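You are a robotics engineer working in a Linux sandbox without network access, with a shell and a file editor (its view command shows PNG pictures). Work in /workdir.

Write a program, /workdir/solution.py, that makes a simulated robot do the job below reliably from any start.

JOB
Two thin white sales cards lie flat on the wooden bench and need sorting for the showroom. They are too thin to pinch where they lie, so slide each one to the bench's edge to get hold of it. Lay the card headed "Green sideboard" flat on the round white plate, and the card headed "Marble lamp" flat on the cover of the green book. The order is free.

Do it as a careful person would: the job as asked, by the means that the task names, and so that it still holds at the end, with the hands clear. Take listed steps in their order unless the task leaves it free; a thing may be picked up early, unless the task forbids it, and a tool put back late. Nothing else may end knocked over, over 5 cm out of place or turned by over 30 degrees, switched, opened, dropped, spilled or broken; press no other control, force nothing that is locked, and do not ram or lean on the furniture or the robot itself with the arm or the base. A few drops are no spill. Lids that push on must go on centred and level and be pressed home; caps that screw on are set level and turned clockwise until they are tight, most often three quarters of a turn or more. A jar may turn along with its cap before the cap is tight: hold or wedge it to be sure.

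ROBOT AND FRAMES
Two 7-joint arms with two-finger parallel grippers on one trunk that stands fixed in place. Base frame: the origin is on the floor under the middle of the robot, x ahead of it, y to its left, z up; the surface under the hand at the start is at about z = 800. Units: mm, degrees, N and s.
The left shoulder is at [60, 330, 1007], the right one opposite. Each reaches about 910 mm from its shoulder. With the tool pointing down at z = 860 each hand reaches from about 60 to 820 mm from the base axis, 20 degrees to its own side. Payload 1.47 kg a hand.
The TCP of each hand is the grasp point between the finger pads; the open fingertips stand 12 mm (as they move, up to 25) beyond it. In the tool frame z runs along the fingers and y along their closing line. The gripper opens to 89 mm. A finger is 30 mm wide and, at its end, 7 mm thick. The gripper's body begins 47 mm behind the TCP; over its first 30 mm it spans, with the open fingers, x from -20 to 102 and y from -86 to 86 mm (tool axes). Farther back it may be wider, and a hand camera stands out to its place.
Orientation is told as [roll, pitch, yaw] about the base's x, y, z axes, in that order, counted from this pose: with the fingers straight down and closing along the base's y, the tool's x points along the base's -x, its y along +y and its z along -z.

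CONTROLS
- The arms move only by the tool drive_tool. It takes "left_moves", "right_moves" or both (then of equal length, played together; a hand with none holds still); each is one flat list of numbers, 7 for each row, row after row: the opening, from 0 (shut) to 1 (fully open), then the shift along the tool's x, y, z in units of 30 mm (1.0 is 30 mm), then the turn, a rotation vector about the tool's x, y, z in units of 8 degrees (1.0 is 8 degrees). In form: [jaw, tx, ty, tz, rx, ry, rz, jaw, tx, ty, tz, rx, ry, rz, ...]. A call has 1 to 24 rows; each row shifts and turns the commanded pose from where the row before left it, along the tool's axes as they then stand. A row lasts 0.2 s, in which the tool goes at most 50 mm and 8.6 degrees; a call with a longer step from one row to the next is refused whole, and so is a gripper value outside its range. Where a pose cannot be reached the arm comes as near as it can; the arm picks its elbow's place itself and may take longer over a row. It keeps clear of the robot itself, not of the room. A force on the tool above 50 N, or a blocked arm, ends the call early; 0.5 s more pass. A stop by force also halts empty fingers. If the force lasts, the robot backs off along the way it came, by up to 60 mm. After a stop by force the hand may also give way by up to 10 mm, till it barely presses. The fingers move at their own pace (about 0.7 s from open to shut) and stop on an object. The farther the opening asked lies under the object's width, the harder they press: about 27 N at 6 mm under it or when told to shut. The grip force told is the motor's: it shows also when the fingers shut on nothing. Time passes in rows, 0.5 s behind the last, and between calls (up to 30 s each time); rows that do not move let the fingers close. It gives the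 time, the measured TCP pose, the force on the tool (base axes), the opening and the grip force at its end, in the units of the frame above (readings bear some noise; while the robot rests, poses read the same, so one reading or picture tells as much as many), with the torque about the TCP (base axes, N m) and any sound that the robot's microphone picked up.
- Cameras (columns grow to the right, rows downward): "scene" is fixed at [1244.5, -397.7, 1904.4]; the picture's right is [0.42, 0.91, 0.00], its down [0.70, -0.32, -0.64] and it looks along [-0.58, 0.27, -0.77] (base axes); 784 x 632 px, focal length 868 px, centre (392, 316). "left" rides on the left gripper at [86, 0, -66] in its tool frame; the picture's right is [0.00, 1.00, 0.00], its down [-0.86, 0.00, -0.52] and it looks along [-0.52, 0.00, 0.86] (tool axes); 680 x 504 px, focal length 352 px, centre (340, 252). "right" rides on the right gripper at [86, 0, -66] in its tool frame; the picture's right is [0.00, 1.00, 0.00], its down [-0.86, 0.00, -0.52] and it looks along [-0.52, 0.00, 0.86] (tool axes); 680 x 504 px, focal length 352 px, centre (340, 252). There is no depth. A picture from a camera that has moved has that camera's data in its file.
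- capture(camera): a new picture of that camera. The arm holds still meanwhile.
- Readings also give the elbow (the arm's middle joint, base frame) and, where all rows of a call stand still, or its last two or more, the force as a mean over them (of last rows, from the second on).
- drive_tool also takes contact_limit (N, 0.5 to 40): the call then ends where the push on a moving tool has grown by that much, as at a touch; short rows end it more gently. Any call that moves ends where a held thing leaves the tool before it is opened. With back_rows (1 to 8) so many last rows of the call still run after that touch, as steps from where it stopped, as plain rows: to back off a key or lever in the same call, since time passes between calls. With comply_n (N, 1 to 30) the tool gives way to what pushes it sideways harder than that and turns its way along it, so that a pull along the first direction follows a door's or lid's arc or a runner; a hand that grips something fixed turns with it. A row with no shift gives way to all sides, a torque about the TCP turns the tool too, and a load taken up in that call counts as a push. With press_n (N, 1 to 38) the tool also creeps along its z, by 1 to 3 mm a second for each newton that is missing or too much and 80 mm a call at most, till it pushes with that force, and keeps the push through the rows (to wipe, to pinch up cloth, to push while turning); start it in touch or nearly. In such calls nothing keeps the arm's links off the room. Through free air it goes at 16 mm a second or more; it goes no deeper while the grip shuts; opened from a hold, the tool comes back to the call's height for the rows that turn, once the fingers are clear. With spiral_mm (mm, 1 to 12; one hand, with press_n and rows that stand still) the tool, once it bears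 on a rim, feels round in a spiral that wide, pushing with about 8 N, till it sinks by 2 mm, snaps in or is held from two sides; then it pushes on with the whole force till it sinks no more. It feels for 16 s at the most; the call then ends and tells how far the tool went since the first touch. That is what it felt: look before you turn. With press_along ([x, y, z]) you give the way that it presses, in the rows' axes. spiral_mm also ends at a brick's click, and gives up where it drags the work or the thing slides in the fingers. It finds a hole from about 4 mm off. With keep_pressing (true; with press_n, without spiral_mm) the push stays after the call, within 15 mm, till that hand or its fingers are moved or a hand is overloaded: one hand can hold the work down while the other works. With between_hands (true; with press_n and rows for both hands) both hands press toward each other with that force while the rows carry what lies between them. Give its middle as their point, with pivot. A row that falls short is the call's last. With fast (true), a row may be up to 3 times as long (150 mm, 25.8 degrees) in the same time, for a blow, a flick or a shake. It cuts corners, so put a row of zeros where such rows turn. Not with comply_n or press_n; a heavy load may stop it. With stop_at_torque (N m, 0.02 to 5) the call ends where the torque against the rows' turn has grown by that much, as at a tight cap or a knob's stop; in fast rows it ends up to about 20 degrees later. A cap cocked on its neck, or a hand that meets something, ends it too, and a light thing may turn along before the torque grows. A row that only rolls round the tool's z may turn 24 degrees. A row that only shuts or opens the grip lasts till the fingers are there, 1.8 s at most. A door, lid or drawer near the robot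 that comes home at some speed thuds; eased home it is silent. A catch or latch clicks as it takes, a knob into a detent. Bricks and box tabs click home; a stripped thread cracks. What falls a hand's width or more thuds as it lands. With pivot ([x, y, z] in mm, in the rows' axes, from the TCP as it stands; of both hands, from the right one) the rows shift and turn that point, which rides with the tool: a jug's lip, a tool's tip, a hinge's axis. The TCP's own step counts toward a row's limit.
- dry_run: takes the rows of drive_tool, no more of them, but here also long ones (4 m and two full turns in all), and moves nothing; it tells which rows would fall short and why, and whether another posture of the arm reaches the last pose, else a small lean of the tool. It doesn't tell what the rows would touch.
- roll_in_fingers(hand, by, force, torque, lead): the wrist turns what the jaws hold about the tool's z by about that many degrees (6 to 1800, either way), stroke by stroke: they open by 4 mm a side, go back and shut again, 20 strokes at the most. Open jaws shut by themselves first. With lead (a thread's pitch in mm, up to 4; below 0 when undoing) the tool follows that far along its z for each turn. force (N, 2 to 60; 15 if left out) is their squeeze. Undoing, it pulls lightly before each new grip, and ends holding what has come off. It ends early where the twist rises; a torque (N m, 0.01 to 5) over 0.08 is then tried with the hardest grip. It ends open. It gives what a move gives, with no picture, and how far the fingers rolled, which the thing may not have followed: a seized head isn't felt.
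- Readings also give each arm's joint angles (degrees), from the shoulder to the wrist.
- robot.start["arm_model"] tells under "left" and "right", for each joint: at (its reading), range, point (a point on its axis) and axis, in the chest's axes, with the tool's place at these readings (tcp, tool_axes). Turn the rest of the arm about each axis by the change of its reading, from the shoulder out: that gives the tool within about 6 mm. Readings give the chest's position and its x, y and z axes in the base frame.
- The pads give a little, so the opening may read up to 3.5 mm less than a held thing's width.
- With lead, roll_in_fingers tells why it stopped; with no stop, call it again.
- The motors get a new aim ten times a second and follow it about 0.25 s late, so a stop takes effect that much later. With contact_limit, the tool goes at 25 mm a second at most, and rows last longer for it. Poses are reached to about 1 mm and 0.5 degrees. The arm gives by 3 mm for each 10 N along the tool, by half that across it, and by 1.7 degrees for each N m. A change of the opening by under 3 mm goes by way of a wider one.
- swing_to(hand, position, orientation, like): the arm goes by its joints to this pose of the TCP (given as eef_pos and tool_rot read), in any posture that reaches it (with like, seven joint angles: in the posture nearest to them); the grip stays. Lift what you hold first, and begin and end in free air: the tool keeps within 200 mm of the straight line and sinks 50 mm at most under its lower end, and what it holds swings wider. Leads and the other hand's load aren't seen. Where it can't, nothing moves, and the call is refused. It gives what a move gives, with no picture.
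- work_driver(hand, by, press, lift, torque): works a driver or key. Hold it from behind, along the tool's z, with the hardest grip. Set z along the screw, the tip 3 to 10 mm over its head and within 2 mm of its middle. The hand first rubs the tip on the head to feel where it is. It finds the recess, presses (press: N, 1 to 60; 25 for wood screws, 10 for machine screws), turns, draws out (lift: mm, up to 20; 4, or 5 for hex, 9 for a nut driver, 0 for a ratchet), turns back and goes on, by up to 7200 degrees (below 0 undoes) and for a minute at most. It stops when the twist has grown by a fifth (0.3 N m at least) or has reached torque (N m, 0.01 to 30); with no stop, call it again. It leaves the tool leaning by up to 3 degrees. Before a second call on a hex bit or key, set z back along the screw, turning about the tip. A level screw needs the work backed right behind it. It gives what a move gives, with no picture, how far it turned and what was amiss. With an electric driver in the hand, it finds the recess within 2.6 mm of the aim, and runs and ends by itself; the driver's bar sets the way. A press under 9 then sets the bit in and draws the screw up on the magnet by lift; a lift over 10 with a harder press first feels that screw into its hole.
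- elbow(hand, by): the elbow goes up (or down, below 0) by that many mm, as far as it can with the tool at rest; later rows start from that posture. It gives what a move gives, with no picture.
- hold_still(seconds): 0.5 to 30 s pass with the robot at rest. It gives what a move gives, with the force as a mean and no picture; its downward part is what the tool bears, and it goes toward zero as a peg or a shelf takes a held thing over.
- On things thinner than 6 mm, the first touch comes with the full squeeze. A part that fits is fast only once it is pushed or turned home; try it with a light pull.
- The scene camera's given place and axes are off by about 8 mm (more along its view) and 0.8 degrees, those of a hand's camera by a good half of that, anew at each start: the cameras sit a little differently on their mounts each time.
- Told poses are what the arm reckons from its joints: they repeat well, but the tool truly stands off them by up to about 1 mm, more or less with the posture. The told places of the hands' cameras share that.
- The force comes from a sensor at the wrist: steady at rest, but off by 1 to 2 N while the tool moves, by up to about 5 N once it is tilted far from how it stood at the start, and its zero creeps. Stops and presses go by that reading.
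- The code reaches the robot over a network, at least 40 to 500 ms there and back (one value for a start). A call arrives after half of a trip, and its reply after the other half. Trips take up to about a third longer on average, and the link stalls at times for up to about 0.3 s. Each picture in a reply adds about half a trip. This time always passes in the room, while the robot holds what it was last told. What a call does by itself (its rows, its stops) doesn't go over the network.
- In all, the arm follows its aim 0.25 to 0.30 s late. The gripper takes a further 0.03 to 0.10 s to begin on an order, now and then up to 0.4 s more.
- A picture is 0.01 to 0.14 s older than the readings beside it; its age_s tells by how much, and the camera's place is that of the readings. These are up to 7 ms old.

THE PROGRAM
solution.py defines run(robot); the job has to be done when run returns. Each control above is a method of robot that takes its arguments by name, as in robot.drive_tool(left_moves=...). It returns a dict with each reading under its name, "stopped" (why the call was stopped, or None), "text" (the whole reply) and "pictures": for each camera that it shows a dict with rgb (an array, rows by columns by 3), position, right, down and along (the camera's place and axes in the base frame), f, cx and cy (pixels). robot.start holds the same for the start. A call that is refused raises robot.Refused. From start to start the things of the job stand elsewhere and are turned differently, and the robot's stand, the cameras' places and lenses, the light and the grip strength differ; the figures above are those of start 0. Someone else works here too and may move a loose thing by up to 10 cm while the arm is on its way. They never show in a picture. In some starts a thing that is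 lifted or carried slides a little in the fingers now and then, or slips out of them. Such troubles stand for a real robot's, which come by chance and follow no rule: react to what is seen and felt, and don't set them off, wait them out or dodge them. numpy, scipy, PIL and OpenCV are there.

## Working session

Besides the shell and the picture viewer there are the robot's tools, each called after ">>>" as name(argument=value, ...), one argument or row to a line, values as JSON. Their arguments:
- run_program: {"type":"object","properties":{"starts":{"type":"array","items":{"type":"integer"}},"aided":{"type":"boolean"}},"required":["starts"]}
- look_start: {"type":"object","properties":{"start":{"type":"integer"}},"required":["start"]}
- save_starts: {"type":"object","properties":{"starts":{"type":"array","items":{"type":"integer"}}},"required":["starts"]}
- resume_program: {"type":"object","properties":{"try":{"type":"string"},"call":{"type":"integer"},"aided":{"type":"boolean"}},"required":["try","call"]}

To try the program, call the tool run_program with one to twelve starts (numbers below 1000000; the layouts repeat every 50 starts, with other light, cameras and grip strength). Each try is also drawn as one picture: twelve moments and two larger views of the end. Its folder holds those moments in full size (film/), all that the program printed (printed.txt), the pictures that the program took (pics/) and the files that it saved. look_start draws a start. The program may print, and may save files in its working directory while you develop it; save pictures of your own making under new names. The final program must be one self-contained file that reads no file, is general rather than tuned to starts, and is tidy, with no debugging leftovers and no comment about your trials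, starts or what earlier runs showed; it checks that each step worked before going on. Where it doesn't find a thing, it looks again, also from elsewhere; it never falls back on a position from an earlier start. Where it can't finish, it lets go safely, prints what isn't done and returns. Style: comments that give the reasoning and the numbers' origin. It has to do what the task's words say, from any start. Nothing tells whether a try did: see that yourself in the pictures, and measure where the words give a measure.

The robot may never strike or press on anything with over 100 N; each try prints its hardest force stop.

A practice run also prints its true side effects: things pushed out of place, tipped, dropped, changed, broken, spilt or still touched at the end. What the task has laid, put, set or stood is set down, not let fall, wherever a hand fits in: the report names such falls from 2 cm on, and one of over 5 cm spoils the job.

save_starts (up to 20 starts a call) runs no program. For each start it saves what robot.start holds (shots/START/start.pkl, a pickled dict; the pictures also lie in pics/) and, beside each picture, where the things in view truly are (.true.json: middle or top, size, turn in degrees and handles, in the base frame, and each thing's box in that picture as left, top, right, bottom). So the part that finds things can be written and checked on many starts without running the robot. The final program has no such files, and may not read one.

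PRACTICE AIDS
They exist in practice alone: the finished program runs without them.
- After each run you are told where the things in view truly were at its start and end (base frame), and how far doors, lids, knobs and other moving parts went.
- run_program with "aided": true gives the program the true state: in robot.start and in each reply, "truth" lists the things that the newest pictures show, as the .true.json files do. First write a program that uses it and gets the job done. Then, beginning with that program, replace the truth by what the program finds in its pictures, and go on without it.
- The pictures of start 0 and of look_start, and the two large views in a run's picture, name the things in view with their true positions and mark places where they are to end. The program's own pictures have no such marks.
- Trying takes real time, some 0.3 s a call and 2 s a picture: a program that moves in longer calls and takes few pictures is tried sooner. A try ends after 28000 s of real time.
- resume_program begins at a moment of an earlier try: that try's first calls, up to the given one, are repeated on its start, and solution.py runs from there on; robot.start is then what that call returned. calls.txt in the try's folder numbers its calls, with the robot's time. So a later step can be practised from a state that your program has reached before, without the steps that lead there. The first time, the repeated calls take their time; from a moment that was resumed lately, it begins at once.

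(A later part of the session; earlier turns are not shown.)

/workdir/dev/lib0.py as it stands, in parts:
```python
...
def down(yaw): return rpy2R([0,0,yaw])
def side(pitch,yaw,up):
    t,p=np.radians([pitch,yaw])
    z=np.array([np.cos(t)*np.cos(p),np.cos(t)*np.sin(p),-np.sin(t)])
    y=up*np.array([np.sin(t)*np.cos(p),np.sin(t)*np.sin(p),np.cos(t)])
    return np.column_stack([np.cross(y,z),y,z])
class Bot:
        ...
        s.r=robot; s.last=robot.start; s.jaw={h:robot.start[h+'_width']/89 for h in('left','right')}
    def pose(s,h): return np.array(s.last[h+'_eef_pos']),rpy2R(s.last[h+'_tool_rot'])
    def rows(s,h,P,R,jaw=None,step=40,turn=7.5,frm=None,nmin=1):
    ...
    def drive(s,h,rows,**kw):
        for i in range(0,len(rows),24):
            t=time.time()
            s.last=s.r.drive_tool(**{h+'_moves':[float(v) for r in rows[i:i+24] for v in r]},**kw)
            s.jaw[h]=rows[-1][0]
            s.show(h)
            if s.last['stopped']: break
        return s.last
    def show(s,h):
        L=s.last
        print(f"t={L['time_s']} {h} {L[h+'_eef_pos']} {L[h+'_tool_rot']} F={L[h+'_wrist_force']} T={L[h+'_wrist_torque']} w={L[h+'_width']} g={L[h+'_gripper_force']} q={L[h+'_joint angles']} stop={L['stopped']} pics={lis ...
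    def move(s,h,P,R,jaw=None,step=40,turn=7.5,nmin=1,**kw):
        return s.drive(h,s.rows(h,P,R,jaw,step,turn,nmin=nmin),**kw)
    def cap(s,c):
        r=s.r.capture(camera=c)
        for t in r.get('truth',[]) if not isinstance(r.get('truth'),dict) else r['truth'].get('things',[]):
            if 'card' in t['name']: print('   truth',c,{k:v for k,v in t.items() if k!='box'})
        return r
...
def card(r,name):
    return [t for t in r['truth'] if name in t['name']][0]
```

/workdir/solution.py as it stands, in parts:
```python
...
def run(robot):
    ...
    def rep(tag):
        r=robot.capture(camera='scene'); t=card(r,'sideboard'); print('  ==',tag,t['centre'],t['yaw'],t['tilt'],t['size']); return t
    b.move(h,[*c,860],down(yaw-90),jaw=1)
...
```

```bash
cd /workdir; cat > dev/e3.py <<'E'
def run(robot):
    b=Bot(robot); b.show=lambda h:None
    h='left'
    st={}
    def rep(tag):
        r=robot.capture(camera='left'); t=card(r,'sideboard'); P,R=b.pose(h); y=b.last[h+'_tool_rot'][2]
        now=np.array([*t['centre'][:2],t['yaw'],P[0],P[1],y])
        d=now-st.get('p',now); st['p']=now
        print(f"{tag:28s} card d={d[:3].round(1)} tool d={d[3:].round(1)} z={P[2]} F={b.last[h+'_wrist_force']} w={b.last[h+'_width']} {(b.last['stopped'] or '')[:60]}"); return t
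    def touch(jaw,dyaw=0,R=None):
        P,R1=b.pose(h)
        if P[2]<850: b.move(h,P+[0,0,25],R1)
        t=rep('up')
        c=t['centre'][:2]
        y=(t['yaw']+90+dyaw+60)%180-60
        R=down(y) if R is None else R
        b.move(h,[*c,840],R,jaw=jaw)
        b.move(h,[*c,805],R,step=5,contact_limit=3)
        rep('touch')
    def drag(d,rot,f,step=6,still=3,mode='press'):
        P,R=b.pose(h)
        R1=Rot.from_euler('z',rot,degrees=True).as_matrix()@R
        z=[[b.jaw[h],0,0,0,0,0,0]]
        if mode=='press':
            b.drive(h,z*still+b.rows(h,P+[*d,0],R1,step=step,turn=3)+z*2,press_n=f,press_along=list(map(float,R.T@[0,0,-1])))
        else:
            dn=[[b.jaw[h],*(R.T@[0,0,-0.3*f/30]),0,0,0]]; up=[[b.jaw[h],*(R.T@[0,0,0.3*f/30]),0,0,0]]
            b.drive(h,dn+z*2+b.rows(h,P+[*d,0],R1,step=step,turn=3)+z*2)
            F=b.last[h+'_wrist_force']; b.drive(h,up); b.last[h+'_wrist_force']=F
        rep(f'{mode} {d} {rot} {f}N s{step}')
    touch(0); drag((60,0),0,6,still=5)
    touch(0); drag((0,60),0,6,mode='pos')
    touch(0); drag((0,-60),0,12,still=5)
    touch(0); drag((-50,0),0,12,mode='pos')
    touch(0); drag((50,0),0,8,step=15,still=5)
    touch(1); drag((0,0),30,6,still=5)
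    touch(1); drag((0,0),30,12,still=5)
    touch(1); drag((0,0),-30,12,mode='pos')
    touch(1); drag((0,60),-30,10,still=5)
    touch(0); drag((0,-60),30,10,still=5)
    touch(0.5); drag((0,60),30,10,still=5)
E
cat dev/lib0.py dev/e3.py > solution.py
```

```text
(no output)
```

>>> run_program(
  starts=[0],
  aided=true,
)

```text
start 0: the program ran to its end; ended at 108 s after 79 calls; force stops 0; side effects: card is still touched; picture: runs/004_start0/film.png
truly, at the start (base frame, mm): sideboard sales card middle [428.0, 55.0, 800.0], turned -106.0 degrees; side plate middle [746.0, 170.0, 810.0], turned -20.0 degrees; lamp sales card middle [438.0, -356.0, 800.0], turned -169.0 degrees; dark linen book middle [651.0, -112.0, 814.0], turned 68.0 degrees; kitchen scale tare button middle [679.0, -415.0, 819.0], slid to -0.0 (shut 0.0, open 2.0)
truly, at the end (base frame, mm): sideboard sales card middle [529.0, 23.0, 800.0], turned -113.0 degrees; side plate middle [746.0, 170.0, 810.0], turned -20.0 degrees; lamp sales card middle [438.0, -356.0, 800.0], turned -169.0 degrees; dark linen book middle [651.0, -112.0, 814.0], turned 68.0 degrees; kitchen scale tare button middle [679.0, -415.0, 819.0], slid to -0.0 (shut 0.0, open 2.0); right cabinet door middle [906.0, -65.0, 1000.0], turned to 0.0 degrees (shut 0.0, open 100.0); left cabinet door middle [906.0, 164.0, 1000.0], turned to 0.0 degrees (shut 0.0, open 100.0)
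truly, parts that move: kitchen scale tare button slides from 0 (shut) to 2 (open) mm: -0 at the start, -0 to -0 on the way, -0 at the end; right cabinet door turns from 0 (shut) to 100 (open) degrees: 0 at the start, 0 to 0 on the way, 0 at the end; left cabinet door turns from 0 (shut) to 100 (open) degrees: 0 at the start, 0 to 0 on the way, 0 at the end
the tool changed 
press (50, 0) 0 8N s15       card d=[37. -2.  0.] tool d=[50.2 -0.5  0. ] z=825.0 F=[-2.6, -1.3, 7.1] w=0.0 
up                           card d=[0. 0. 0.] tool d=[-0.2  1.   0.1] z=847.6 F=[0.2, -0.1, 0.2] w=0.0 
touch                        card d=[0. 0. 0.] tool d=[-12.7  -1.8   0. ] z=813.1 F=[0.1, 0.2, 1.1] w=88.8 stopped in row 7 (left hand): the force on the tool changed 
press (0, 0) 30 6N s6        card d=[-1. -1.  3.] tool d=[ 1.3 -0.2 29.7] z=812.9 F=[1.1, 1.2, 5.7] w=89.2 
up                           card d=[0. 0. 0.] tool d=[-1.7  0.5  0. ] z=833.1 F=[0.1, 0.2, -0.2] w=88.8 
touch                        card d=[0. 0. 0.] tool d=[ -1.2  -1.7 -26.7] z=813.2 F=[0.0, 0.0, 1.3] w=88.8 stopped in row 8 (left hand): the force on the tool changed 
press (0, 0) 30 12N s6       card d=[ 1. -2.  2.] tool d=[ 3.9 -1.6 29.6] z=810.2 F=[1.2, 1.3, 11.5] w=91.1 
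up                           card d=[-1.  1.  1.] tool d=[-3.2  0.9  0.4] z=822.0 F=[0.2, 0.0, 0.3] w=88.8 stopped in row 1 (left hand): the held thing left the tool; 
touch                        card d=[ 0. -1.  0.] tool d=[ -1.2   0.2 -26.7] z=813.2 F=[0.6, 0.1, 1.0] w=88.8 stopped in row 8 (left hand): the force on the tool changed 
pos (0, 0) -30 12N s6        card d=[-1.  2. -4.] tool d=[  0.3   0.  -30.3] z=812.8 F=[0.4, -0.4, 5.7] w=88.8 
up                           card d=[0. 0. 0.] tool d=[1.2 0.3 0.1] z=838.3 F=[0.0, 0.3, 0.2] w=88.8 
touch                        card d=[ 1. -1.  0.] tool d=[-1.2  0.7 25.7] z=813.0 F=[0.2, 0.3, 1.1] w=88.8 stopped in row 7 (left hand): the force on the tool changed 
press (0, 60) -30 10N s6     card d=[ -5.  45. -19.] tool d=[  0.4  55.3 -29.7] z=812.4 F=[0.2, -3.5, 10.5] w=89.2 
up                           card d=[0. 1. 0.] tool d=[-1.4  4.  -0.1] z=830.2 F=[0.0, -0.1, 0.1] w=88.8 
touch                        card d=[0. 0. 0.] tool d=[ -3.7 -14.1  11. ] z=824.9 F=[0.1, 0.1, 0.9] w=0.0 stopped in row 5 (left hand): the force on the tool changed 
press (0, -60) 30 10N s6     card d=[  0. -53.   8.] tool d=[  0.5 -59.9  29.5] z=824.8 F=[0.3, 3.4, 9.4] w=0.0 
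up                           card d=[0. 0. 0.] tool d=[-1.5 -0.2  0. ] z=845.7 F=[-0.2, -0.1, 0.0] w=0.0 
touch                        card d=[0. 0. 0.] tool d=[  1.9   6.6 -21.4] z=824.3 F=[-0.1, 0.3, 0.8] w=44.8 stopped in row 6 (left hand): the force on the tool changed 
press (0, 60) 30 10N s6      card d=[ 2. 29.  8.] tool d=[ 0.7 56.1 29.9] z=823.7 F=[-1.8, -1.9, 10.8] w=45.2
```

```bash
cd /workdir; grep -v '^up' $(ls -d runs/* | tail -1)/printed.txt | cut -c1-150
```

```text
touch                        card d=[ 83. -29.  -1.] tool d=[ 61.2 -81.9 -15.9] z=824.6 F=[0.1, -0.4, 0.0] w=0.0 stopped in row 5 (left hand): the for
press (60, 0) 0 6N s6        card d=[20. -6. -5.] tool d=[59.4  0.6  0. ] z=824.6 F=[-3.7, 0.9, 7.0] w=0.0 
touch                        card d=[0. 0. 0.] tool d=[ 43.2 -35.9  -5.9] z=825.2 F=[-0.1, 0.0, 1.2] w=0.0 stopped in row 5 (left hand): the force on 
pos (0, 60) 0 6N s6          card d=[ 2. 41.  1.] tool d=[ 0.2 60.7 -0.1] z=825.2 F=[-0.7, -2.2, 5.0] w=0.0 
touch                        card d=[1. 0. 0.] tool d=[  1.4 -19.5   1.1] z=825.1 F=[-0.2, -0.1, 0.8] w=0.0 stopped in row 6 (left hand): the force on
press (0, -60) 0 12N s6      card d=[  3. -54.   0.] tool d=[  2.9 -57.9  -0.1] z=825.0 F=[0.2, 4.6, 11.2] w=0.0 
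touch                        card d=[0. 0. 0.] tool d=[4.6 4.6 0.1] z=825.1 F=[0.0, 0.2, 0.6] w=0.0 stopped in row 5 (left hand): the force on the too
pos (-50, 0) 0 12N s6        card d=[-41.  -1.  -1.] tool d=[-50.7   0.2   0. ] z=825.1 F=[2.4, 0.5, 6.6] w=0.0 
touch                        card d=[0. 0. 0.] tool d=[ 9.8 -1.7 -1. ] z=825.1 F=[0.4, 0.0, 1.0] w=0.0 stopped in row 6 (left hand): the force on the 
press (50, 0) 0 8N s15       card d=[37. -2.  0.] tool d=[50.2 -0.5  0. ] z=825.0 F=[-2.6, -1.3, 7.1] w=0.0 
touch                        card d=[0. 0. 0.] tool d=[-12.7  -1.8   0. ] z=813.1 F=[0.1, 0.2, 1.1] w=88.8 stopped in row 7 (left hand): the force on 
press (0, 0) 30 6N s6        card d=[-1. -1.  3.] tool d=[ 1.3 -0.2 29.7] z=812.9 F=[1.1, 1.2, 5.7] w=89.2 
touch                        card d=[0. 0. 0.] tool d=[ -1.2  -1.7 -26.7] z=813.2 F=[0.0, 0.0, 1.3] w=88.8 stopped in row 8 (left hand): the force on 
press (0, 0) 30 12N s6       card d=[ 1. -2.  2.] tool d=[ 3.9 -1.6 29.6] z=810.2 F=[1.2, 1.3, 11.5] w=91.1 
touch                        card d=[ 0. -1.  0.] tool d=[ -1.2   0.2 -26.7] z=813.2 F=[0.6, 0.1, 1.0] w=88.8 stopped in row 8 (left hand): the force 
pos (0, 0) -30 12N s6        card d=[-1.  2. -4.] tool d=[  0.3   0.  -30.3] z=812.8 F=[0.4, -0.4, 5.7] w=88.8 
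touch                        card d=[ 1. -1.  0.] tool d=[-1.2  0.7 25.7] z=813.0 F=[0.2, 0.3, 1.1] w=88.8 stopped in row 7 (left hand): the force on 
press (0, 60) -30 10N s6     card d=[ -5.  45. -19.] tool d=[  0.4  55.3 -29.7] z=812.4 F=[0.2, -3.5, 10.5] w=89.2 
touch                        card d=[0. 0. 0.] tool d=[ -3.7 -14.1  11. ] z=824.9 F=[0.1, 0.1, 0.9] w=0.0 stopped in row 5 (left hand): the force on t
press (0, -60) 30 10N s6     card d=[  0. -53.   8.] tool d=[  0.5 -59.9  29.5] z=824.8 F=[0.3, 3.4, 9.4] w=0.0 
touch                        card d=[0. 0. 0.] tool d=[  1.9   6.6 -21.4] z=824.3 F=[-0.1, 0.3, 0.8] w=44.8 stopped in row 6 (left hand): the force on
press (0, 60) 30 10N s6      card d=[ 2. 29.  8.] tool d=[ 0.7 56.1 29.9] z=823.7 F=[-1.8, -1.9, 10.8] w=45.2 
```

```bash
cd /workdir; python3 - <<'E'
s=open('dev/e3.py').read()
s=s[:s.index("    touch(0); drag((60,0)")]
s=s.replace("""        R=down(y) if R is None else R
        b.move(h,[*c,840],R,jaw=jaw)
        b.move(h,[*c,805],R,step=5,contact_limit=3)""","""        R=down(y)@Rot.from_euler('xy',R or (0,0),degrees=True).as_matrix()
        tip=R@[0,0,24 if jaw<0.7 else 12]
        tip+=R[:,0]*15*np.sign(-R[2,0])*(abs(R[2,0])>0.05)
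        b.move(h,np.array([*c,825])-tip,R,jaw=jaw)
        t=rep('up'); c=t['centre'][:2]
        b.move(h,np.array([*c,812])-tip,R,jaw=jaw)
        b.move(h,np.array([*c,790])-tip,R,step=5,contact_limit=3)""").replace("if P[2]<850","if P[2]<870")
s+="""
    touch(0,R=(0,20)); drag((0,60),0,6,still=5)
    touch(0,R=(0,20)); drag((0,-60),0,6,still=5)
    touch(0,R=(0,-20)); drag((0,60),0,6,still=5)
    touch(0,R=(0,-35)); drag((0,-60),0,6,still=5)
    touch(1,R=(0,-25)); drag((0,0),30,6,still=5)
    touch(0,R=(20,0)); drag((0,60),0,6,still=5)
    touch(0); drag((0,-60),0,20,still=5)
    touch(0); drag((0,60),0,3,still=5)
    touch(0); drag((0,-30),0,8,still=5,step=2)
    touch(0); drag((0,90),0,8,still=5,step=30)
    touch(0); drag((0,-60),30,20,still=5)
    touch(0.6); drag((0,60),-30,20,still=5)
    P,R=b.pose(h);b.move(h,P+[0,0,100],R)
"""
open('dev/e4.py','w').write(s)
E
cat dev/lib0.py dev/e4.py > solution.py
```

```text
(no output)
```

>>> run_program(
  starts=[0],
  aided=true,
)

```text
start 0: the program ran to its end; ended at 131 s after 108 calls; force stops 0; side effects: none; picture: runs/005_start0/film.png
truly, at the start (base frame, mm): sideboard sales card middle [428.0, 55.0, 800.0], turned -106.0 degrees; side plate middle [746.0, 170.0, 810.0], turned -20.0 degrees; lamp sales card middle [438.0, -356.0, 800.0], turned -169.0 degrees; dark linen book middle [651.0, -112.0, 814.0], turned 68.0 degrees; kitchen scale tare button middle [679.0, -415.0, 819.0], slid to -0.0 (shut 0.0, open 2.0)
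truly, at the end (base frame, mm): sideboard sales card middle [448.0, 83.0, 800.0], turned -106.0 degrees; side plate middle [746.0, 170.0, 810.0], turned -20.0 degrees; lamp sales card middle [438.0, -356.0, 800.0], turned -169.0 degrees; dark linen book middle [651.0, -112.0, 814.0], turned 68.0 degrees; kitchen scale tare button middle [679.0, -415.0, 819.0], slid to -0.0 (shut 0.0, open 2.0)
truly, parts that move: kitchen scale tare button slides from 0 (shut) to 2 (open) mm: -0 at the start, -0 to -0 on the way, -0 at the end
 -58.6   0. ] z=824.5 F=[-1.3, 9.5, 20.9] w=0.0 
up                           card d=[-1. -1.  0.] tool d=[-3.4 -1.7 -0.1] z=840.2 F=[0.3, 0.0, 0.2] w=0.0 
up                           card d=[0. 0. 0.] tool d=[3.2 3.3 0.1] z=850.1 F=[0.2, 0.0, 0.1] w=0.0 
touch                        card d=[1. 0. 0.] tool d=[-0.1 -0.4  0. ] z=824.8 F=[0.0, 0.1, 1.3] w=0.0 stopped in row 5 (left hand): the force on the tool changed 
press (0, 60) 0 3N s6        card d=[ 2. 30.  0.] tool d=[ 0.6 60.7  0. ] z=824.9 F=[0.7, -0.3, 2.9] w=0.0 
up                           card d=[0. 0. 0.] tool d=[-0.7  0.4  0. ] z=848.7 F=[0.3, 0.1, 0.0] w=0.0 
up                           card d=[0. 0. 0.] tool d=[  3.2 -31.3   0.1] z=849.5 F=[0.1, -0.1, 0.2] w=0.0 
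touch                        card d=[ 0. -1.  0.] tool d=[-0.2  0.4  0.1] z=824.9 F=[-0.6, 0.5, 2.2] w=0.0 stopped in row 5 (left hand): the force on the tool changed 
press (0, -30) 0 8N s2       card d=[  1. -28.   1.] tool d=[  0.6 -29.4   0.1] z=824.9 F=[0.6, 2.8, 7.7] w=0.0 
up                           card d=[-1. -1.  0.] tool d=[-0.7 -1.7 -0.2] z=846.7 F=[0.3, 0.0, 0.2] w=0.0 
up                           card d=[0. 0. 0.] tool d=[-0.1  1.5  0.7] z=848.3 F=[0.3, 0.1, 0.3] w=0.0 
touch                        card d=[ 1.  0. -1.] tool d=[-0.3  0.2  0.4] z=824.9 F=[0.0, -0.2, 1.1] w=0.0 stopped in row 5 (left hand): the force on the tool changed 
press (0, 90) 0 8N s30       card d=[ 2. 52.  1.] tool d=[ 2.1 87.3 -0.1] z=824.7 F=[1.3, -2.7, 7.3] w=0.0 
up                           card d=[0. 0. 0.] tool d=[-2.2  2.8  0.1] z=845.2 F=[0.0, -0.1, 0.2] w=0.0 
up                           card d=[0. 0. 0.] tool d=[  3.5 -39.1   0. ] z=849.4 F=[0.1, -0.2, 0.1] w=0.0 
touch                        card d=[0. 0. 0.] tool d=[ 0.2  1.1 -0.4] z=825.0 F=[0.4, 0.2, 0.9] w=0.0 stopped in row 5 (left hand): the force on the tool changed 
press (0, -60) 30 20N s6     card d=[  3. -52.   7.] tool d=[  4.  -58.5  30.3] z=824.7 F=[-1.2, 8.4, 20.1] w=0.0 
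up                           card d=[ 0. -1.  0.] tool d=[-3.1 -1.1  0.1] z=840.7 F=[0.2, 0.1, -0.1] w=0.0 
up                           card d=[0. 0. 0.] tool d=[  1.2   5.5 -23.2] z=848.5 F=[-0.3, -0.2, 0.2] w=53.2 
touch                        card d=[0. 0. 0.] tool d=[ 0.1  0.3 -0.3] z=822.8 F=[0.0, 0.0, 1.1] w=53.2 stopped in row 5 (left hand): the force on the tool changed 
press (0, 60) -30 20N s6     card d=[ -2.  45. -12.] tool d=[  3.5  51.8 -29.7] z=822.0 F=[1.7, -9.4, 20.4] w=54.5
```

```bash
cd /workdir; grep -v '^up .*d=\[0. 0. 0.\]' $(ls -d runs/* | tail -1)/printed.txt | cut -c1-130
```

```text
touch                        card d=[0. 0. 0.] tool d=[-0.5 -0.6  0. ] z=828.7 F=[0.7, 0.1, 1.2] w=0.0 stopped in row 5 (left hand
press (0, 60) 0 6N s6        card d=[ 1. 47. -1.] tool d=[ 1.3 60.1 -0.3] z=828.5 F=[1.3, -2.5, 5.9] w=0.0 
touch                        card d=[0. 0. 0.] tool d=[ 0.2  0.1 -0.5] z=828.8 F=[0.3, 0.1, 1.4] w=0.0 stopped in row 5 (left hand
press (0, -60) 0 6N s6       card d=[  1. -45.   0.] tool d=[  0.9 -60.7  -0.1] z=828.4 F=[1.6, 1.1, 4.3] w=0.0 
touch                        card d=[0. 0. 0.] tool d=[-0.9 -0.3  0. ] z=829.0 F=[-0.3, -0.3, 0.5] w=0.0 stopped in row 5 (left ha
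press (0, 60) 0 6N s6        card d=[ 4. 45.  0.] tool d=[ 0.7 57.9  0. ] z=828.2 F=[-1.1, -2.9, 5.8] w=0.0 
touch                        card d=[ 1. -1.  0.] tool d=[-0.1  0.3 -0.2] z=829.3 F=[-0.4, -0.3, 0.0] w=0.0 stopped in row 4 (left
press (0, -60) 0 6N s6       card d=[  6. -50.   0.] tool d=[  0.8 -60.2   0.1] z=829.0 F=[-0.8, 2.0, 5.9] w=0.0 
up                           card d=[-1. -1.  0.] tool d=[-0.9  0.3  0. ] z=851.9 F=[-0.8, -0.4, -0.4] w=0.0 
touch                        card d=[1. 0. 0.] tool d=[0.1 0.4 0. ] z=818.1 F=[-0.7, 0.1, 0.7] w=88.8 stopped in row 4 (left hand)
press (0, 0) 30 6N s6        card d=[-4. -2.  4.] tool d=[ 1.1 -1.2 29.8] z=817.9 F=[0.7, 0.4, 6.5] w=89.2 
up                           card d=[-1.  0.  0.] tool d=[-1.3  0.7  0.1] z=839.6 F=[-0.2, -0.3, -0.2] w=88.8 
touch                        card d=[0. 0. 0.] tool d=[ 0.3  0.4 -0.1] z=824.5 F=[-0.3, -0.1, 1.6] w=0.0 stopped in row 4 (left ha
press (0, 60) 0 6N s6        card d=[ 3. 46.  1.] tool d=[ 0.6 58.2  0. ] z=824.1 F=[0.2, -3.1, 6.3] w=0.0 
touch                        card d=[0. 0. 0.] tool d=[-0.7 -0.3  0.1] z=825.1 F=[0.0, 0.4, 1.5] w=0.0 stopped in row 5 (left hand
press (0, -60) 0 20N s6      card d=[  3. -56.   0.] tool d=[  2.4 -58.6   0. ] z=824.5 F=[-1.3, 9.5, 20.9] w=0.0 
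up                           card d=[-1. -1.  0.] tool d=[-3.4 -1.7 -0.1] z=840.2 F=[0.3, 0.0, 0.2] w=0.0 
touch                        card d=[1. 0. 0.] tool d=[-0.1 -0.4  0. ] z=824.8 F=[0.0, 0.1, 1.3] w=0.0 stopped in row 5 (left hand
press (0, 60) 0 3N s6        card d=[ 2. 30.  0.] tool d=[ 0.6 60.7  0. ] z=824.9 F=[0.7, -0.3, 2.9] w=0.0 
touch                        card d=[ 0. -1.  0.] tool d=[-0.2  0.4  0.1] z=824.9 F=[-0.6, 0.5, 2.2] w=0.0 stopped in row 5 (left 
press (0, -30) 0 8N s2       card d=[  1. -28.   1.] tool d=[  0.6 -29.4   0.1] z=824.9 F=[0.6, 2.8, 7.7] w=0.0 
up                           card d=[-1. -1.  0.] tool d=[-0.7 -1.7 -0.2] z=846.7 F=[0.3, 0.0, 0.2] w=0.0 
touch                        card d=[ 1.  0. -1.] tool d=[-0.3  0.2  0.4] z=824.9 F=[0.0, -0.2, 1.1] w=0.0 stopped in row 5 (left 
press (0, 90) 0 8N s30       card d=[ 2. 52.  1.] tool d=[ 2.1 87.3 -0.1] z=824.7 F=[1.3, -2.7, 7.3] w=0.0 
touch                        card d=[0. 0. 0.] tool d=[ 0.2  1.1 -0.4] z=825.0 F=[0.4, 0.2, 0.9] w=0.0 stopped in row 5 (left hand
press (0, -60) 30 20N s6     card d=[  3. -52.   7.] tool d=[  4.  -58.5  30.3] z=824.7 F=[-1.2, 8.4, 20.1] w=0.0 
up                           card d=[ 0. -1.  0.] tool d=[-3.1 -1.1  0.1] z=840.7 F=[0.2, 0.1, -0.1] w=0.0 
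touch                        card d=[0. 0. 0.] tool d=[ 0.1  0.3 -0.3] z=822.8 F=[0.0, 0.0, 1.1] w=53.2 stopped in row 5 (left han
press (0, 60) -30 20N s6     card d=[ -2.  45. -12.] tool d=[  3.5  51.8 -29.7] z=822.0 F=[1.7, -9.4, 20.4] w=54.5 
```

```bash
cd /workdir; ls dev runs; python3 - <<'E'
s=open('dev/e4.py').read()
s=s[:s.index("\n    touch(0,R=(0,20)); drag((0,60)")]
s=s.replace("def drag(d,rot,f,step=6,still=3,mode='press')","def drag(d,rot,f,step=6,still=3,mode='press',turn=3)").replace("step=step,turn=3","step=step,turn=turn")
s=s.replace("rep(f'{mode} {d} {rot} {f}N s{step}')","rep(f'{mode} {d} {rot} {f}N s{step} t{turn}')")
s+="""
    touch(0); drag((60,0),0,12,still=3,step=3.2)
    touch(0.9); drag((0,0),18,10,still=3,turn=1)
    touch(0.9); drag((0,38),18,10,still=3,step=2,turn=1)
    touch(0.9); drag((-38,0),-18,10,still=3,step=2,turn=1)
    touch(0.9); drag((38,0),-36,10,still=3,step=2,turn=2)
    touch(0.9); drag((0,-57),36,10,still=3,step=3,turn=2)
    touch(0.9); drag((0,57),-36,15,still=3,step=3,turn=2)
    touch(0.7); drag((0,-57),36,15,still=3,step=3,turn=2)
    touch(0.7); drag((0,0),-36,20,still=3,step=3,turn=2)
    touch(0); drag((0,57),-36,15,still=3,step=3,turn=2)
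    touch(0.9); drag((0,-57),0,12,still=3,step=3,turn=2)
    P,R=b.pose(h);b.move(h,P+[0,0,100],R)
"""
open('dev/e5.py','w').write(s)
E
cat dev/lib0.py dev/e5.py > solution.py
```

```text
dev:
a.jpg
e1.py
e2.py
e3.py
e4.py
geo.py
lib0.py
m1.jpg
m2.jpg
mont.py
summ.py

runs:
002_start0
003_start0
004_start0
005_start0
```

>>> run_program(
  starts=[0],
  aided=true,
)

```text
start 0: the program ran to its end; ended at 134 s after 99 calls; force stops 0; side effects: none; picture: runs/006_start0/film.png
truly, at the start (base frame, mm): sideboard sales card middle [428.0, 55.0, 800.0], turned -106.0 degrees; side plate middle [746.0, 170.0, 810.0], turned -20.0 degrees; lamp sales card middle [438.0, -356.0, 800.0], turned -169.0 degrees; dark linen book middle [651.0, -112.0, 814.0], turned 68.0 degrees; kitchen scale tare button middle [679.0, -415.0, 819.0], slid to -0.0 (shut 0.0, open 2.0)
truly, at the end (base frame, mm): sideboard sales card middle [478.0, 52.0, 800.0], turned -119.0 degrees; side plate middle [746.0, 170.0, 810.0], turned -20.0 degrees; lamp sales card middle [438.0, -356.0, 800.0], turned -169.0 degrees; dark linen book middle [651.0, -112.0, 814.0], turned 68.0 degrees; kitchen scale tare button middle [679.0, -415.0, 819.0], slid to -0.0 (shut 0.0, open 2.0)
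truly, parts that move: kitchen scale tare button slides from 0 (shut) to 2 (open) mm: -0 at the start, -0 to -0 on the way, -0 at the end
 tool d=[ -6.2  16.4 -17.5] z=837.5 F=[0.1, -0.2, 0.6] w=79.9 
touch                        card d=[ 0. -1.  0.] tool d=[ 0.7 -0.9 -0.4] z=816.6 F=[0.1, 0.2, 1.3] w=79.9 stopped in row 4 (left hand): the force on the tool changed 
press (0, 57) -36 15N s3 t2  card d=[ -2.  49. -24.] tool d=[  1.5  50.2 -35.4] z=814.9 F=[1.3, -7.1, 15.3] w=82.0 
up                           card d=[-1.  2.  0.] tool d=[-1.4  4.7 -0.1] z=827.7 F=[0.1, 0.0, 0.1] w=82.0 stopped in row 1 (left hand): the held thing left the tool; 
up                           card d=[0. 0. 0.] tool d=[-4.9 -4.3 11.9] z=837.1 F=[0.3, 0.2, 0.1] w=62.0 
touch                        card d=[0. 0. 0.] tool d=[ 2.3 -0.4 -0.1] z=821.1 F=[-0.1, 0.1, 1.1] w=62.4 stopped in row 3 (left hand): the force on the tool changed 
press (0, -57) 36 15N s3 t2  card d=[ -4. -38.  14.] tool d=[  3.2 -55.5  35.7] z=820.6 F=[1.8, 5.6, 15.0] w=63.1 
up                           card d=[0. 0. 0.] tool d=[-3.5 -0.9  0. ] z=829.9 F=[-0.4, -0.6, 0.5] w=60.8 stopped in row 1 (left hand): the held thing left the tool; 
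up                           card d=[0. 0. 0.] tool d=[ -4.4  19.  -22. ] z=837.2 F=[0.0, 0.1, 0.1] w=62.0 
touch                        card d=[0. 0. 0.] tool d=[ 0.5 -0.5  0.2] z=821.4 F=[0.0, 0.1, 0.3] w=62.0 stopped in row 3 (left hand): the force on the tool changed 
press (0, 0) -36 20N s3 t2   card d=[ 1.  0. -1.] tool d=[  1.7  -3.7 -35.9] z=814.6 F=[-0.6, -0.4, 19.1] w=66.4 
up                           card d=[-1.  0.  0.] tool d=[-1.7  2.6 -0.1] z=825.9 F=[0.2, 0.3, 0.3] w=62.0 stopped in row 1 (left hand): the held thing left the tool; 
up                           card d=[0. 0. 0.] tool d=[-0.4  1.7 35.2] z=848.7 F=[0.1, 0.2, 0.4] w=0.0 
touch                        card d=[1. 0. 0.] tool d=[-1.  -0.4 -0.5] z=825.1 F=[0.0, 0.1, 0.9] w=0.0 stopped in row 5 (left hand): the force on the tool changed 
press (0, 57) -36 15N s3 t2  card d=[ 5. 52. -5.] tool d=[  1.7  51.1 -35.9] z=824.6 F=[-0.2, -6.1, 15.2] w=0.0 
up                           card d=[0. 1. 0.] tool d=[-1.   6.1 -0.1] z=840.5 F=[0.1, 0.0, 0.0] w=0.0 
up                           card d=[0. 0. 0.] tool d=[ 5.9 -4.4 31.8] z=837.1 F=[0.0, -0.2, 0.7] w=79.7 
touch                        card d=[ 1. -1.  0.] tool d=[ 0.3 -0.9 -0.7] z=816.2 F=[-0.1, -0.2, 1.3] w=79.7 stopped in row 4 (left hand): the force on the tool changed 
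press (0, -57) 0 12N s3 t2   card d=[  4. -50.   0.] tool d=[  2.7 -54.6   0.3] z=815.0 F=[-0.3, 5.6, 13.0] w=81.6
```

```bash
cd /workdir; grep  '^press' $(ls -d runs/* | tail -1)/printed.txt | cut -c1-170
```

```text
press (60, 0) 0 12N s3.2 t3  card d=[58. -1.  0.] tool d=[57.9 -1.1 -0.3] z=824.8 F=[-4.8, -0.5, 11.6] w=0.0 
press (0, 0) 18 10N s6 t1    card d=[0. 0. 1.] tool d=[ 2.  -1.3 17.4] z=815.2 F=[0.9, 0.1, 9.4] w=80.8 
press (0, 38) 18 10N s2 t1   card d=[ 3. 24. 10.] tool d=[ 1.6 33.  17.2] z=815.4 F=[-1.6, -2.9, 10.5] w=80.8 
press (-38, 0) -18 10N s2 t1 card d=[-30.  -2. -13.] tool d=[-34.   -1.4 -17.8] z=815.6 F=[4.0, -0.3, 9.9] w=81.2 
press (38, 0) -36 10N s2 t2  card d=[ 19.   2. -13.] tool d=[ 37.8  -2.  -36.5] z=816.1 F=[-2.7, 1.6, 12.7] w=79.2 
press (0, -57) 36 10N s3 t2  card d=[ -6. -40.  18.] tool d=[  3.  -54.6  35.4] z=815.7 F=[1.5, 2.9, 9.2] w=80.4 
press (0, 57) -36 15N s3 t2  card d=[ -2.  49. -24.] tool d=[  1.5  50.2 -35.4] z=814.9 F=[1.3, -7.1, 15.3] w=82.0 
press (0, -57) 36 15N s3 t2  card d=[ -4. -38.  14.] tool d=[  3.2 -55.5  35.7] z=820.6 F=[1.8, 5.6, 15.0] w=63.1 
press (0, 0) -36 20N s3 t2   card d=[ 1.  0. -1.] tool d=[  1.7  -3.7 -35.9] z=814.6 F=[-0.6, -0.4, 19.1] w=66.4 
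press (0, 57) -36 15N s3 t2  card d=[ 5. 52. -5.] tool d=[  1.7  51.1 -35.9] z=824.6 F=[-0.2, -6.1, 15.2] w=0.0 
press (0, -57) 0 12N s3 t2   card d=[  4. -50.   0.] tool d=[  2.7 -54.6   0.3] z=815.0 F=[-0.3, 5.6, 13.0] w=81.6 
```

```bash
cd /workdir; cat > dev/e6.py <<'E'
def run(robot):
    b=Bot(robot)
    fl=lambda rows:[float(v) for q in rows for v in q]
    b.show=lambda h:None
    for h,sg in (('left',1),('right',-1)):
        P0,R0_=b.pose(h)
        b.move(h,[300,sg*130,930],down(0),jaw=0.3)
        for up in (1,-1):
            for pitch in (8,15,25):
                out=[]
                for y in (-50,20,80,130,180,230):
                    R=side(pitch,0,up)
                    rows=b.rows(h,[260,sg*y,930],R,step=100,turn=20)
                    rows+=b.rows(h,[200,sg*y,900],R,step=100,frm=(np.array([260,sg*y,930]),R))
                    rows+=b.rows(h,[200,sg*y,803],R,step=50,frm=(np.array([200,sg*y,900]),R))
                    rows+=b.rows(h,[245,sg*y,803],R,step=50,frm=(np.array([200,sg*y,803]),R))
                    t=robot.dry_run(**{h+'_moves':fl(rows)})['text']
                    out.append(f'{y}:'+('ok' if 'every row' in t else t[t.index('short:')+7:][:110]+f'/{len(rows)}'))
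                print(h,up,pitch,' | '.join(out))
        b.move(h,P0,R0_)
    # underside of the gripper, by touch on the free bench
    h='right'
    b.move('left',[350,350,1100],down(0))
    b.move(h,[470,-230,930],down(0),jaw=0)
    for up in (1,):
      for jaw in (0,0.2):
        for pitch in (10,20,30,40,50):
            R=side(pitch,10,up)
            b.move(h,[480,-230,880],R,jaw=jaw)
            P,R=b.pose(h)
            b.move(h,[480,-230,800],R,step=5,contact_limit=3)
            P,R=b.pose(h)
            print(jaw,pitch,P,b.last[h+'_tool_rot'],b.last[h+'_wrist_force'],b.last[h+'_wrist_torque'],b.last[h+'_joint angles'],(b.last['stopped'] or '')[:70])
            b.move(h,P+[0,0,30],R)
    b.cap('right'); b.cap('scene')
E
cat dev/lib0.py dev/e6.py > solution.py
```

```text
(no output)
```

>>> run_program(
  starts=[9],
  aided=true,
)

```text
start 9: the program ran to its end; ended at 107 s after 110 calls; force stops 0; side effects: none; picture: runs/007_start9/film.png
truly, at the start (base frame, mm): sideboard sales card middle [333.0, 215.0, 800.0], turned 108.0 degrees; side plate middle [559.0, 288.0, 810.0], turned -95.0 degrees; lamp sales card middle [407.0, -122.0, 800.0], turned -91.0 degrees; dark linen book middle [618.0, -38.0, 814.0], turned -77.0 degrees; right cabinet door middle [806.0, -165.0, 1000.0], turned to 0.0 degrees (shut 0.0, open 100.0); left cabinet door middle [806.0, 65.0, 1000.0], turned to 0.0 degrees (shut 0.0, open 100.0)
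truly, at the end (base frame, mm): sideboard sales card middle [333.0, 215.0, 800.0], turned 108.0 degrees; side plate middle [559.0, 288.0, 810.0], turned -95.0 degrees; lamp sales card middle [407.0, -122.0, 800.0], turned -91.0 degrees; dark linen book middle [618.0, -38.0, 814.0], turned -77.0 degrees; kitchen scale middle [665.0, -460.0, 809.0], turned -90.0 degrees; right cabinet door middle [806.0, -165.0, 1000.0], turned to 0.0 degrees (shut 0.0, open 100.0)
truly, parts that move: right cabinet door turns from 0 (shut) to 100 (open) degrees: 0 at the start, 0 to 0 on the way, 0 at the end; left cabinet door turns from 0 (shut) to 100 (open) degrees: 0 at the start, 0 to 0 on the way, 0 at the end
y as muc
0 20 [ 479.7 -229.4  834.3] [69.9, -0.1, -79.9] [-2.3, 0.5, -0.9] [0.07, -0.2, -0.13] [72.6, 63.1, -51.5, 162.8, 7.1, -86.4, -37.9] stopped in row 12 (right hand): the force on the tool changed by as mu
0 30 [ 480.6 -230.5  824.2] [59.9, 0.2, -80.1] [-2.2, 0.5, -0.4] [0.03, -0.17, -0.11] [74.4, 54.2, -58.7, 164.3, -7.7, -74.9, -40.7] stopped in row 14 (right hand): the force on the tool changed by as mu
0 40 [ 481.1 -230.   819.4] [49.9, 0.1, -80.1] [-2.3, -0.2, 0.5] [0.04, -0.17, -0.06] [76.5, 41.2, -66.3, 164.0, -21.9, -58.6, -44.7] stopped in row 15 (right hand): the force on the tool changed by as mu
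0 50 [ 480.4 -230.8  820.8] [40.0, 0.0, -80.2] [-1.8, -0.3, 0.7] [0.04, -0.18, -0.04] [79.7, 23.3, -73.4, 162.1, -32.0, -36.0, -49.9] stopped in row 14 (right hand): the force on the tool changed by as mu
0.2 10 [ 479.8 -230.8  851.2] [79.8, -0.2, -80.1] [-2.8, 0.5, 0.7] [0.05, 0.0, -0.12] [69.5, 67.8, -45.7, 160.3, 20.0, -94.7, -37.1] stopped in row 8 (right hand): the force on the tool changed by as muc
0.2 20 [ 479.4 -230.7  841.2] [69.8, 0.1, -80.0] [-3.3, 0.2, 1.3] [0.04, 0.02, -0.09] [71.8, 60.2, -52.0, 163.6, 5.7, -86.0, -40.0] stopped in row 10 (right hand): the force on the tool changed by as mu
0.2 30 [ 479.4 -231.1  830. ] [59.7, 0.0, -79.9] [-2.4, 0.1, -0.2] [0.04, -0.16, -0.06] [73.7, 50.6, -58.8, 165.0, -8.4, -73.8, -44.0] stopped in row 12 (right hand): the force on the tool changed by as mu
0.2 40 [ 479.8 -230.6  827.6] [49.9, 0.1, -80.2] [-2.2, 0.2, 0.5] [-0.01, -0.17, -0.11] [77.4, 36.5, -67.3, 165.1, -21.0, -55.9, -48.5] stopped in row 13 (right hand): the force on the tool changed by as mu
0.2 50 [ 481.  -230.3  828. ] [40.3, 0.2, -80.0] [-1.8, -0.3, 0.8] [0.0, -0.16, -0.06] [80.7, 18.7, -73.5, 162.9, -27.7, -33.6, -55.9] stopped in row 13 (right hand): the force on the tool changed by as mu
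   truth right {'name': 'sideboard sales card', 'centre': [333.0, 215.0, 800.0], 'size': [127.0, 76.0, 0.0], 'yaw': 108.0, 'tilt': 0, 'foot_top_z': [800.0, 800.0]}
   truth right {'name': 'lamp sales card', 'centre': [407.0, -122.0, 800.0], 'size': [127.0, 76.0, 0.0], 'yaw': -91.0, 'tilt': 0, 'foot_top_z': [800.0, 800.0]}
   truth scene {'name': 'sideboard sales card', 'centre': [333.0, 215.0, 800.0], 'size': [127.0, 76.0, 0.0], 'yaw': 108.0, 'tilt': 0, 'foot_top_z': [800.0, 800.0]}
   truth scene {'name': 'lamp sales card', 'centre': [407.0, -122.0, 800.0], 'size': [127.0, 76.0, 0.0], 'yaw': -91.0, 'tilt': 0, 'foot_top_z': [800.0, 800.0]}
```

```bash
cd /workdir; head -12 $(ls -d runs/* | tail -1)/printed.txt | sed "s/the arm would meet the robot's body/BODY/g; s/another posture of the arm reaches the last pose/ALT/g; s/ degrees/d/g" | cut -c1-420
```

```text
left 1 8 -50:ok | 20:row 7, 8, 9 (row 7: BODY; short by 8.0 mm and 0.0d; another posture of t/10 | 80:ok | 130:ok | 180:row 6, 9 (row 6: joint 4 at its end (1 is at the shoulder); short by 3.0 mm and 5.0d; another posture o/10 | 230:row 6, 7, 8, 9, 10 (row 6: joint 4 at its end (1 is at the shoulder); short by 19.0 mm and 20.0d; anoth/10
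left 1 15 -50:ok | 20:row 8, 9 (row 8: BODY; short by 48.0 mm and 0.0d; another posture of the/10 | 80:ok | 130:ok | 180:row 6, 7 (row 6: joint 4 at its end (1 is at the shoulder); short by 4.0 mm and 7.0d; another posture o/10 | 230:row 6, 7, 8, 9, 10 (row 6: joint 4 at its end (1 is at the shoulder); short by 19.0 mm and 19.0d; no cl/10
left 1 25 -50:ok | 20:ok | 80:ok | 130:ok | 180:row 6 (row 6: joint 4 at its end (1 is at the shoulder); short by 3.0 mm and 5.0d; another posture of t/10 | 230:row 6, 7, 8, 9, 10 (row 6: joint 4 at its end (1 is at the shoulder); short by 19.0 mm and 19.0d; anoth/10
left -1 8 -50:row 8 (row 8: BODY; short by 16.0 mm and 0.0d; another posture of the ar/10 | 20:row 7, 8, 9 (row 7: BODY; short by 8.0 mm and 0.0d; another posture of t/10 | 80:ok | 130:row 4, 5, 6, 7, 8, 9, 10 (row 4: joint 4 at its end (1 is at the shoulder); short by 7.0 mm and 20.0d; /10 | 180:row 3, 4, 5, 6, 7, 8, 9, 10 (row 3: joint 2, 4 at its end (1 is at the shoulder); short by 4.0 mm and 6.0 degr/10 | 230:ro
left -1 15 -50:ok | 20:row 8, 9 (row 8: BODY; short by 26.0 mm and 0.0d; another posture of the/10 | 80:ok | 130:row 4, 5, 6, 7, 8, 9, 10 (row 4: joint 4 at its end (1 is at the shoulder); short by 5.0 mm and 12.0d; /10 | 180:row 4, 5, 6, 7, 8, 9, 10 (row 4: joint 4 at its end (1 is at the shoulder); short by 12.0 mm and 20.0d;/10 | 230:row 3, 4, 5, 6, 7, 8, 9, 10 (row 3: joint 2, 4 at its end (1 is at the shoulder);
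left -1 25 -50:ok | 20:ok | 80:ok | 130:ok | 180:row 4, 5, 6, 7, 8, 9, 10 (row 4: joint 4 at its end (1 is at the shoulder); short by 6.0 mm and 10.0d; /10 | 230:row 4, 5, 6, 7, 8, 9, 10 (row 4: joint 2, 4 at its end (1 is at the shoulder); short by 16.0 mm and 15.0 degre/10
right 1 8 -50:ok | 20:row 7, 8, 9 (row 7: BODY; short by 7.0 mm and 0.0d; another posture of t/10 | 80:ok | 130:row 4, 5, 6, 7, 8, 9, 10 (row 4: joint 4 at its end (1 is at the shoulder); short by 7.0 mm and 20.0d; /10 | 180:row 3, 4, 5, 6, 7, 8, 9, 10 (row 3: joint 4 at its end (1 is at the shoulder); short by 4.0 mm and 6.0d/10 | 230:row 3, 4, 5, 6, 7, 8, 9, 10 (row 3: joint 2, 4 at its end (1 is at the shoulder); 
right 1 15 -50:ok | 20:row 8, 9 (row 8: BODY; short by 42.0 mm and 0.0d; another posture of the/10 | 80:ok | 130:row 4, 5, 6, 7, 8, 9, 10 (row 4: joint 4 at its end (1 is at the shoulder); short by 5.0 mm and 11.0d; /10 | 180:row 4, 5, 6, 7, 8, 9, 10 (row 4: joint 2, 4 at its end (1 is at the shoulder); short by 12.0 mm and 18.0 degre/10 | 230:row 3, 4, 5, 6, 7, 8, 9, 10 (row 3: joint 2, 4 at its end (1 is at the sho
right 1 25 -50:ok | 20:ok | 80:ok | 130:ok | 180:row 4, 5, 6, 7, 8, 9, 10 (row 4: joint 2, 4 at its end (1 is at the shoulder); short by 7.0 mm and 8.0d/10 | 230:row 4, 5, 6, 7, 8, 9, 10 (row 4: joint 2, 4 at its end (1 is at the shoulder); short by 16.0 mm and 15.0 degre/10
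right -1 8 -50:ok | 20:row 7, 8, 9 (row 7: BODY; short by 7.0 mm and 0.0d; another posture of t/10 | 80:ok | 130:ok | 180:row 6, 9 (row 6: BODY; short by 3.0 mm and 5.0d; another posture of the /10 | 230:row 6, 7, 8, 9, 10 (row 6: BODY; short by 18.0 mm and 19.0d; another pos/10
right -1 15 -50:ok | 20:row 8, 9 (row 8: BODY; short by 32.0 mm and 0.0d; another posture of the/10 | 80:ok | 130:ok | 180:row 6 (row 6: joint 4 at its end (1 is at the shoulder); short by 3.0 mm and 5.0d; no clear posture rea/10 | 230:row 6, 7, 8, 9, 10 (row 6: BODY; short by 19.0 mm and 19.0d; no clear po/10
right -1 25 -50:ok | 20:ok | 80:ok | 130:ok | 180:row 6 (row 6: joint 4 at its end (1 is at the shoulder); short by 3.0 mm and 5.0d; another posture of t/10 | 230:row 6, 7, 8, 9, 10 (row 6: joint 4 at its end (1 is at the shoulder); short by 18.0 mm and 18.0d; anoth/10
```

```bash
cd /workdir; grep '^0 10' runs/007_start9/printed.txt | cut -c1-120; cat > dev/e7.py <<'E'
def corners(c,yaw):
    a=np.radians(yaw); u=np.array([np.cos(a),np.sin(a)]); v=np.array([-u[1],u[0]])
    return np.array([c+s*63.5*u+t*38*v for s,t in((1,1),(-1,1),(-1,-1),(1,-1))])
def run(robot):
    b=Bot(robot)
    def show(h):
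        L=b.last
        print(f"  t={L['time_s']} {h} {L[h+'_eef_pos']} {L[h+'_tool_rot']} F={L[h+'_wrist_force']} w={L[h+'_width']} g={L[h+'_gripper_force']} q={np.round(L[h+'_joint angles']).astype(int).tolist()} {(L['stopped'] or '')[:90]}")
    b.show=show
    T={t['name']:t for t in robot.start['truth']}
    edge={0:370,1:320,2:270}[EDGE(robot)]
    def get(name,cam):
        r=robot.capture(camera=cam); t=card(r,name); print('==',name,t['centre'],t['yaw'],t['tilt'],t['foot_top_z']); return t
    for h,o,sg,name,tn in (('left','right',1,'sideboard','plate'),('right','left',-1,'lamp','book')):
        b.move(o,[380,-sg*130,1100],down(0),jaw=1)
        t=get(name,h); c=np.array(t['centre'][:2])
        b.move(h,[c[0]+12,c[1],850],down(0),jaw=0)
        t=get(name,h); c=np.array(t['centre'][:2])
        b.move(h,[c[0]+12,c[1],840],down(0),jaw=0)
        b.move(h,[c[0]+12,c[1],815],down(0),step=5,contact_limit=3)
        for it in range(4):
            t=get(name,h); c=np.array(t['centre'][:2]); C=corners(c,t['yaw'])
            ext=c[0]-C[:,0].min(); over=min(ext-11,40)
            near=C[np.argmin(C[:,0])]
            ys=np.arange(-70,71)+c[1]
            def xmin(y):
                xs=[]
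                for i in range(4):
                    p,q=C[i],C[(i+1)%4]
                    if (p[1]-y)*(q[1]-y)<=0 and p[1]!=q[1]: xs.append(p[0]+(q[0]-p[0])*(y-p[1])/(q[1]-p[1]))
                return min(xs) if xs else 1e9
            dep=np.array([np.clip(c[0]-ext+over-xmin(y),0,99) for y in ys])
            sc=np.convolve(dep,np.ones(31)/31,'same')-0.08*abs(ys-c[1])
            yg=ys[np.argmax(sc)]
            d=np.array([edge-over+ext-c[0],sg*105-yg])
            print('need',d.round(1),'over',over)
            if abs(d[0])<1.5 and abs(d[1])<15: break
            P,R=b.pose(h); z=[[0,0,0,0,0,0,0]]
            n=max(1,int(np.ceil(np.linalg.norm(d)/3.2)))
            rows=b.rows(h,P+[*d,0],R,step=3.2)
            for i in range(0,len(rows),20):
                b.drive(h,z*3+rows[i:i+20]+z,press_n=12)
        P,R=b.pose(h); zb=P[2]-24.7
        b.move(h,P+[0,0,15],R,step=5)
        b.move(h,[P[0],P[1],930],R)
        t=get(name,h)
        th=8; R=side(th,0,sg); zt=R[:,2]
        tip=np.array([edge-over-10,yg,zb+1])
        b.move(h,[260,yg,930],R,jaw=0.25)
        b.move(h,tip-24.5*zt+[0,0,70],R)
        b.move(h,tip-24.5*zt,R,step=20)
        b.cap(h); t=get(name,o)
        b.move(h,tip-24.5*zt+[over+20,0,0],R,step=4,contact_limit=3)
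        P,R_=b.pose(h); print('tip x',(P+24.5*zt)[0],'edge',edge)
        b.move(h,P+[-2,0,2],R)
        b.cap(h); t=get(name,o)
        b.drive(h,[[0,0,0,0,0,0,0]]*3)
        t=get(name,o)
        P,R_=b.pose(h)
        b.move(h,P+[0,0,45],R,step=10)
        b.cap(h); t=get(name,o)
        P,R_=b.pose(h)
        loc=R_.T@(np.array(t['centre'])-P); print('in hand',loc.round(1))
        Cl=(np.c_[corners(np.array(t['centre'][:2]),t['yaw']),np.zeros(4)]-[*P[:2],0])
        far=Cl[:,0].max()/np.cos(np.radians(th)); nearz=Cl[:,0].min(); L=far-24.5
        tt=card(robot.capture(camera=o),tn); G=np.array(tt['centre'][:2]); zs=828 if tn=='book' else 810
        zr=828 if tn=='book' else 820
        for th0 in range(12,45):
            a=np.radians(th0)
            if zs+L*np.sin(a)+65*np.sin(a)-51*np.cos(a)>zr+5: break
        psi=0
        R=side(th0,psi,sg); f=np.array([1.,0,0])
        # far end where it will lie in the end
        Ff=np.array([*G,zs])+f*(far-loc[2])-R[:,0]*loc[0]
        P1=Ff-R[:,2]*far
        print('th0',th0,'L',L,'far',far,'near',nearz)
        b.move(h,P1+[0,0,35],R,step=25,turn=4)
        b.move(o,[G[0]-230,G[1]-sg*200,1100],down(0))
        t=get(name,o); b.cap(h)
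        b.move(h,P1+[0,0,1],R,step=5)
        t=get(name,o)
        P,_=b.pose(h)
        g=22
        # open, the lower pad staying where it is
        b.move(h,P+R[:,1]*sg*g/2*0,R,jaw=g/89,nmin=3)
        t=get(name,o)
        Lc=far-nearz; s=24.5-nearz
        def pose(th1,s1,tipz):
            R1=side(th1,psi,sg); n=R1[:,1]*sg; a=np.radians(th1)
            hN=tipz+s1*np.sin(a)
            N=Ff-f*np.sqrt(Lc**2-hN**2)+[0,0,hN]
            return N+R1[:,2]*(s1-24.8)+n*g/2,R1
        P2,R2=pose(50,min(s,20),7)
        b.move(h,P2,R2,step=5,turn=3)
        t=get(name,o); b.cap(h)
        P3,R3=pose(50,0,7)
        b.move(h,P3-f*8,R3,step=4)
        t=get(name,o)
        b.move(h,P3-f*15+[0,0,80],R3,step=20)
        t=get(name,o); print('goal',G)
        b.move(h,[380,sg*200,1100],down(0),jaw=1)
def EDGE(robot):
    y=robot.start['left_eef_pos'][0]
    return {367.3:0,344.0:1,450.9:2,409.8:2,398.7:1,426.4:2}[y]
E
cat dev/lib0.py dev/e7.py > solution.py
```

```text
0 10 [ 480.1 -230.3  843.2] [79.7, -0.1, -79.9] [-2.8, 0.5, 0.0] [0.06, -0.04, -0.13] [70.0, 70.5, -45.4, 159.4, 21.2, -
```

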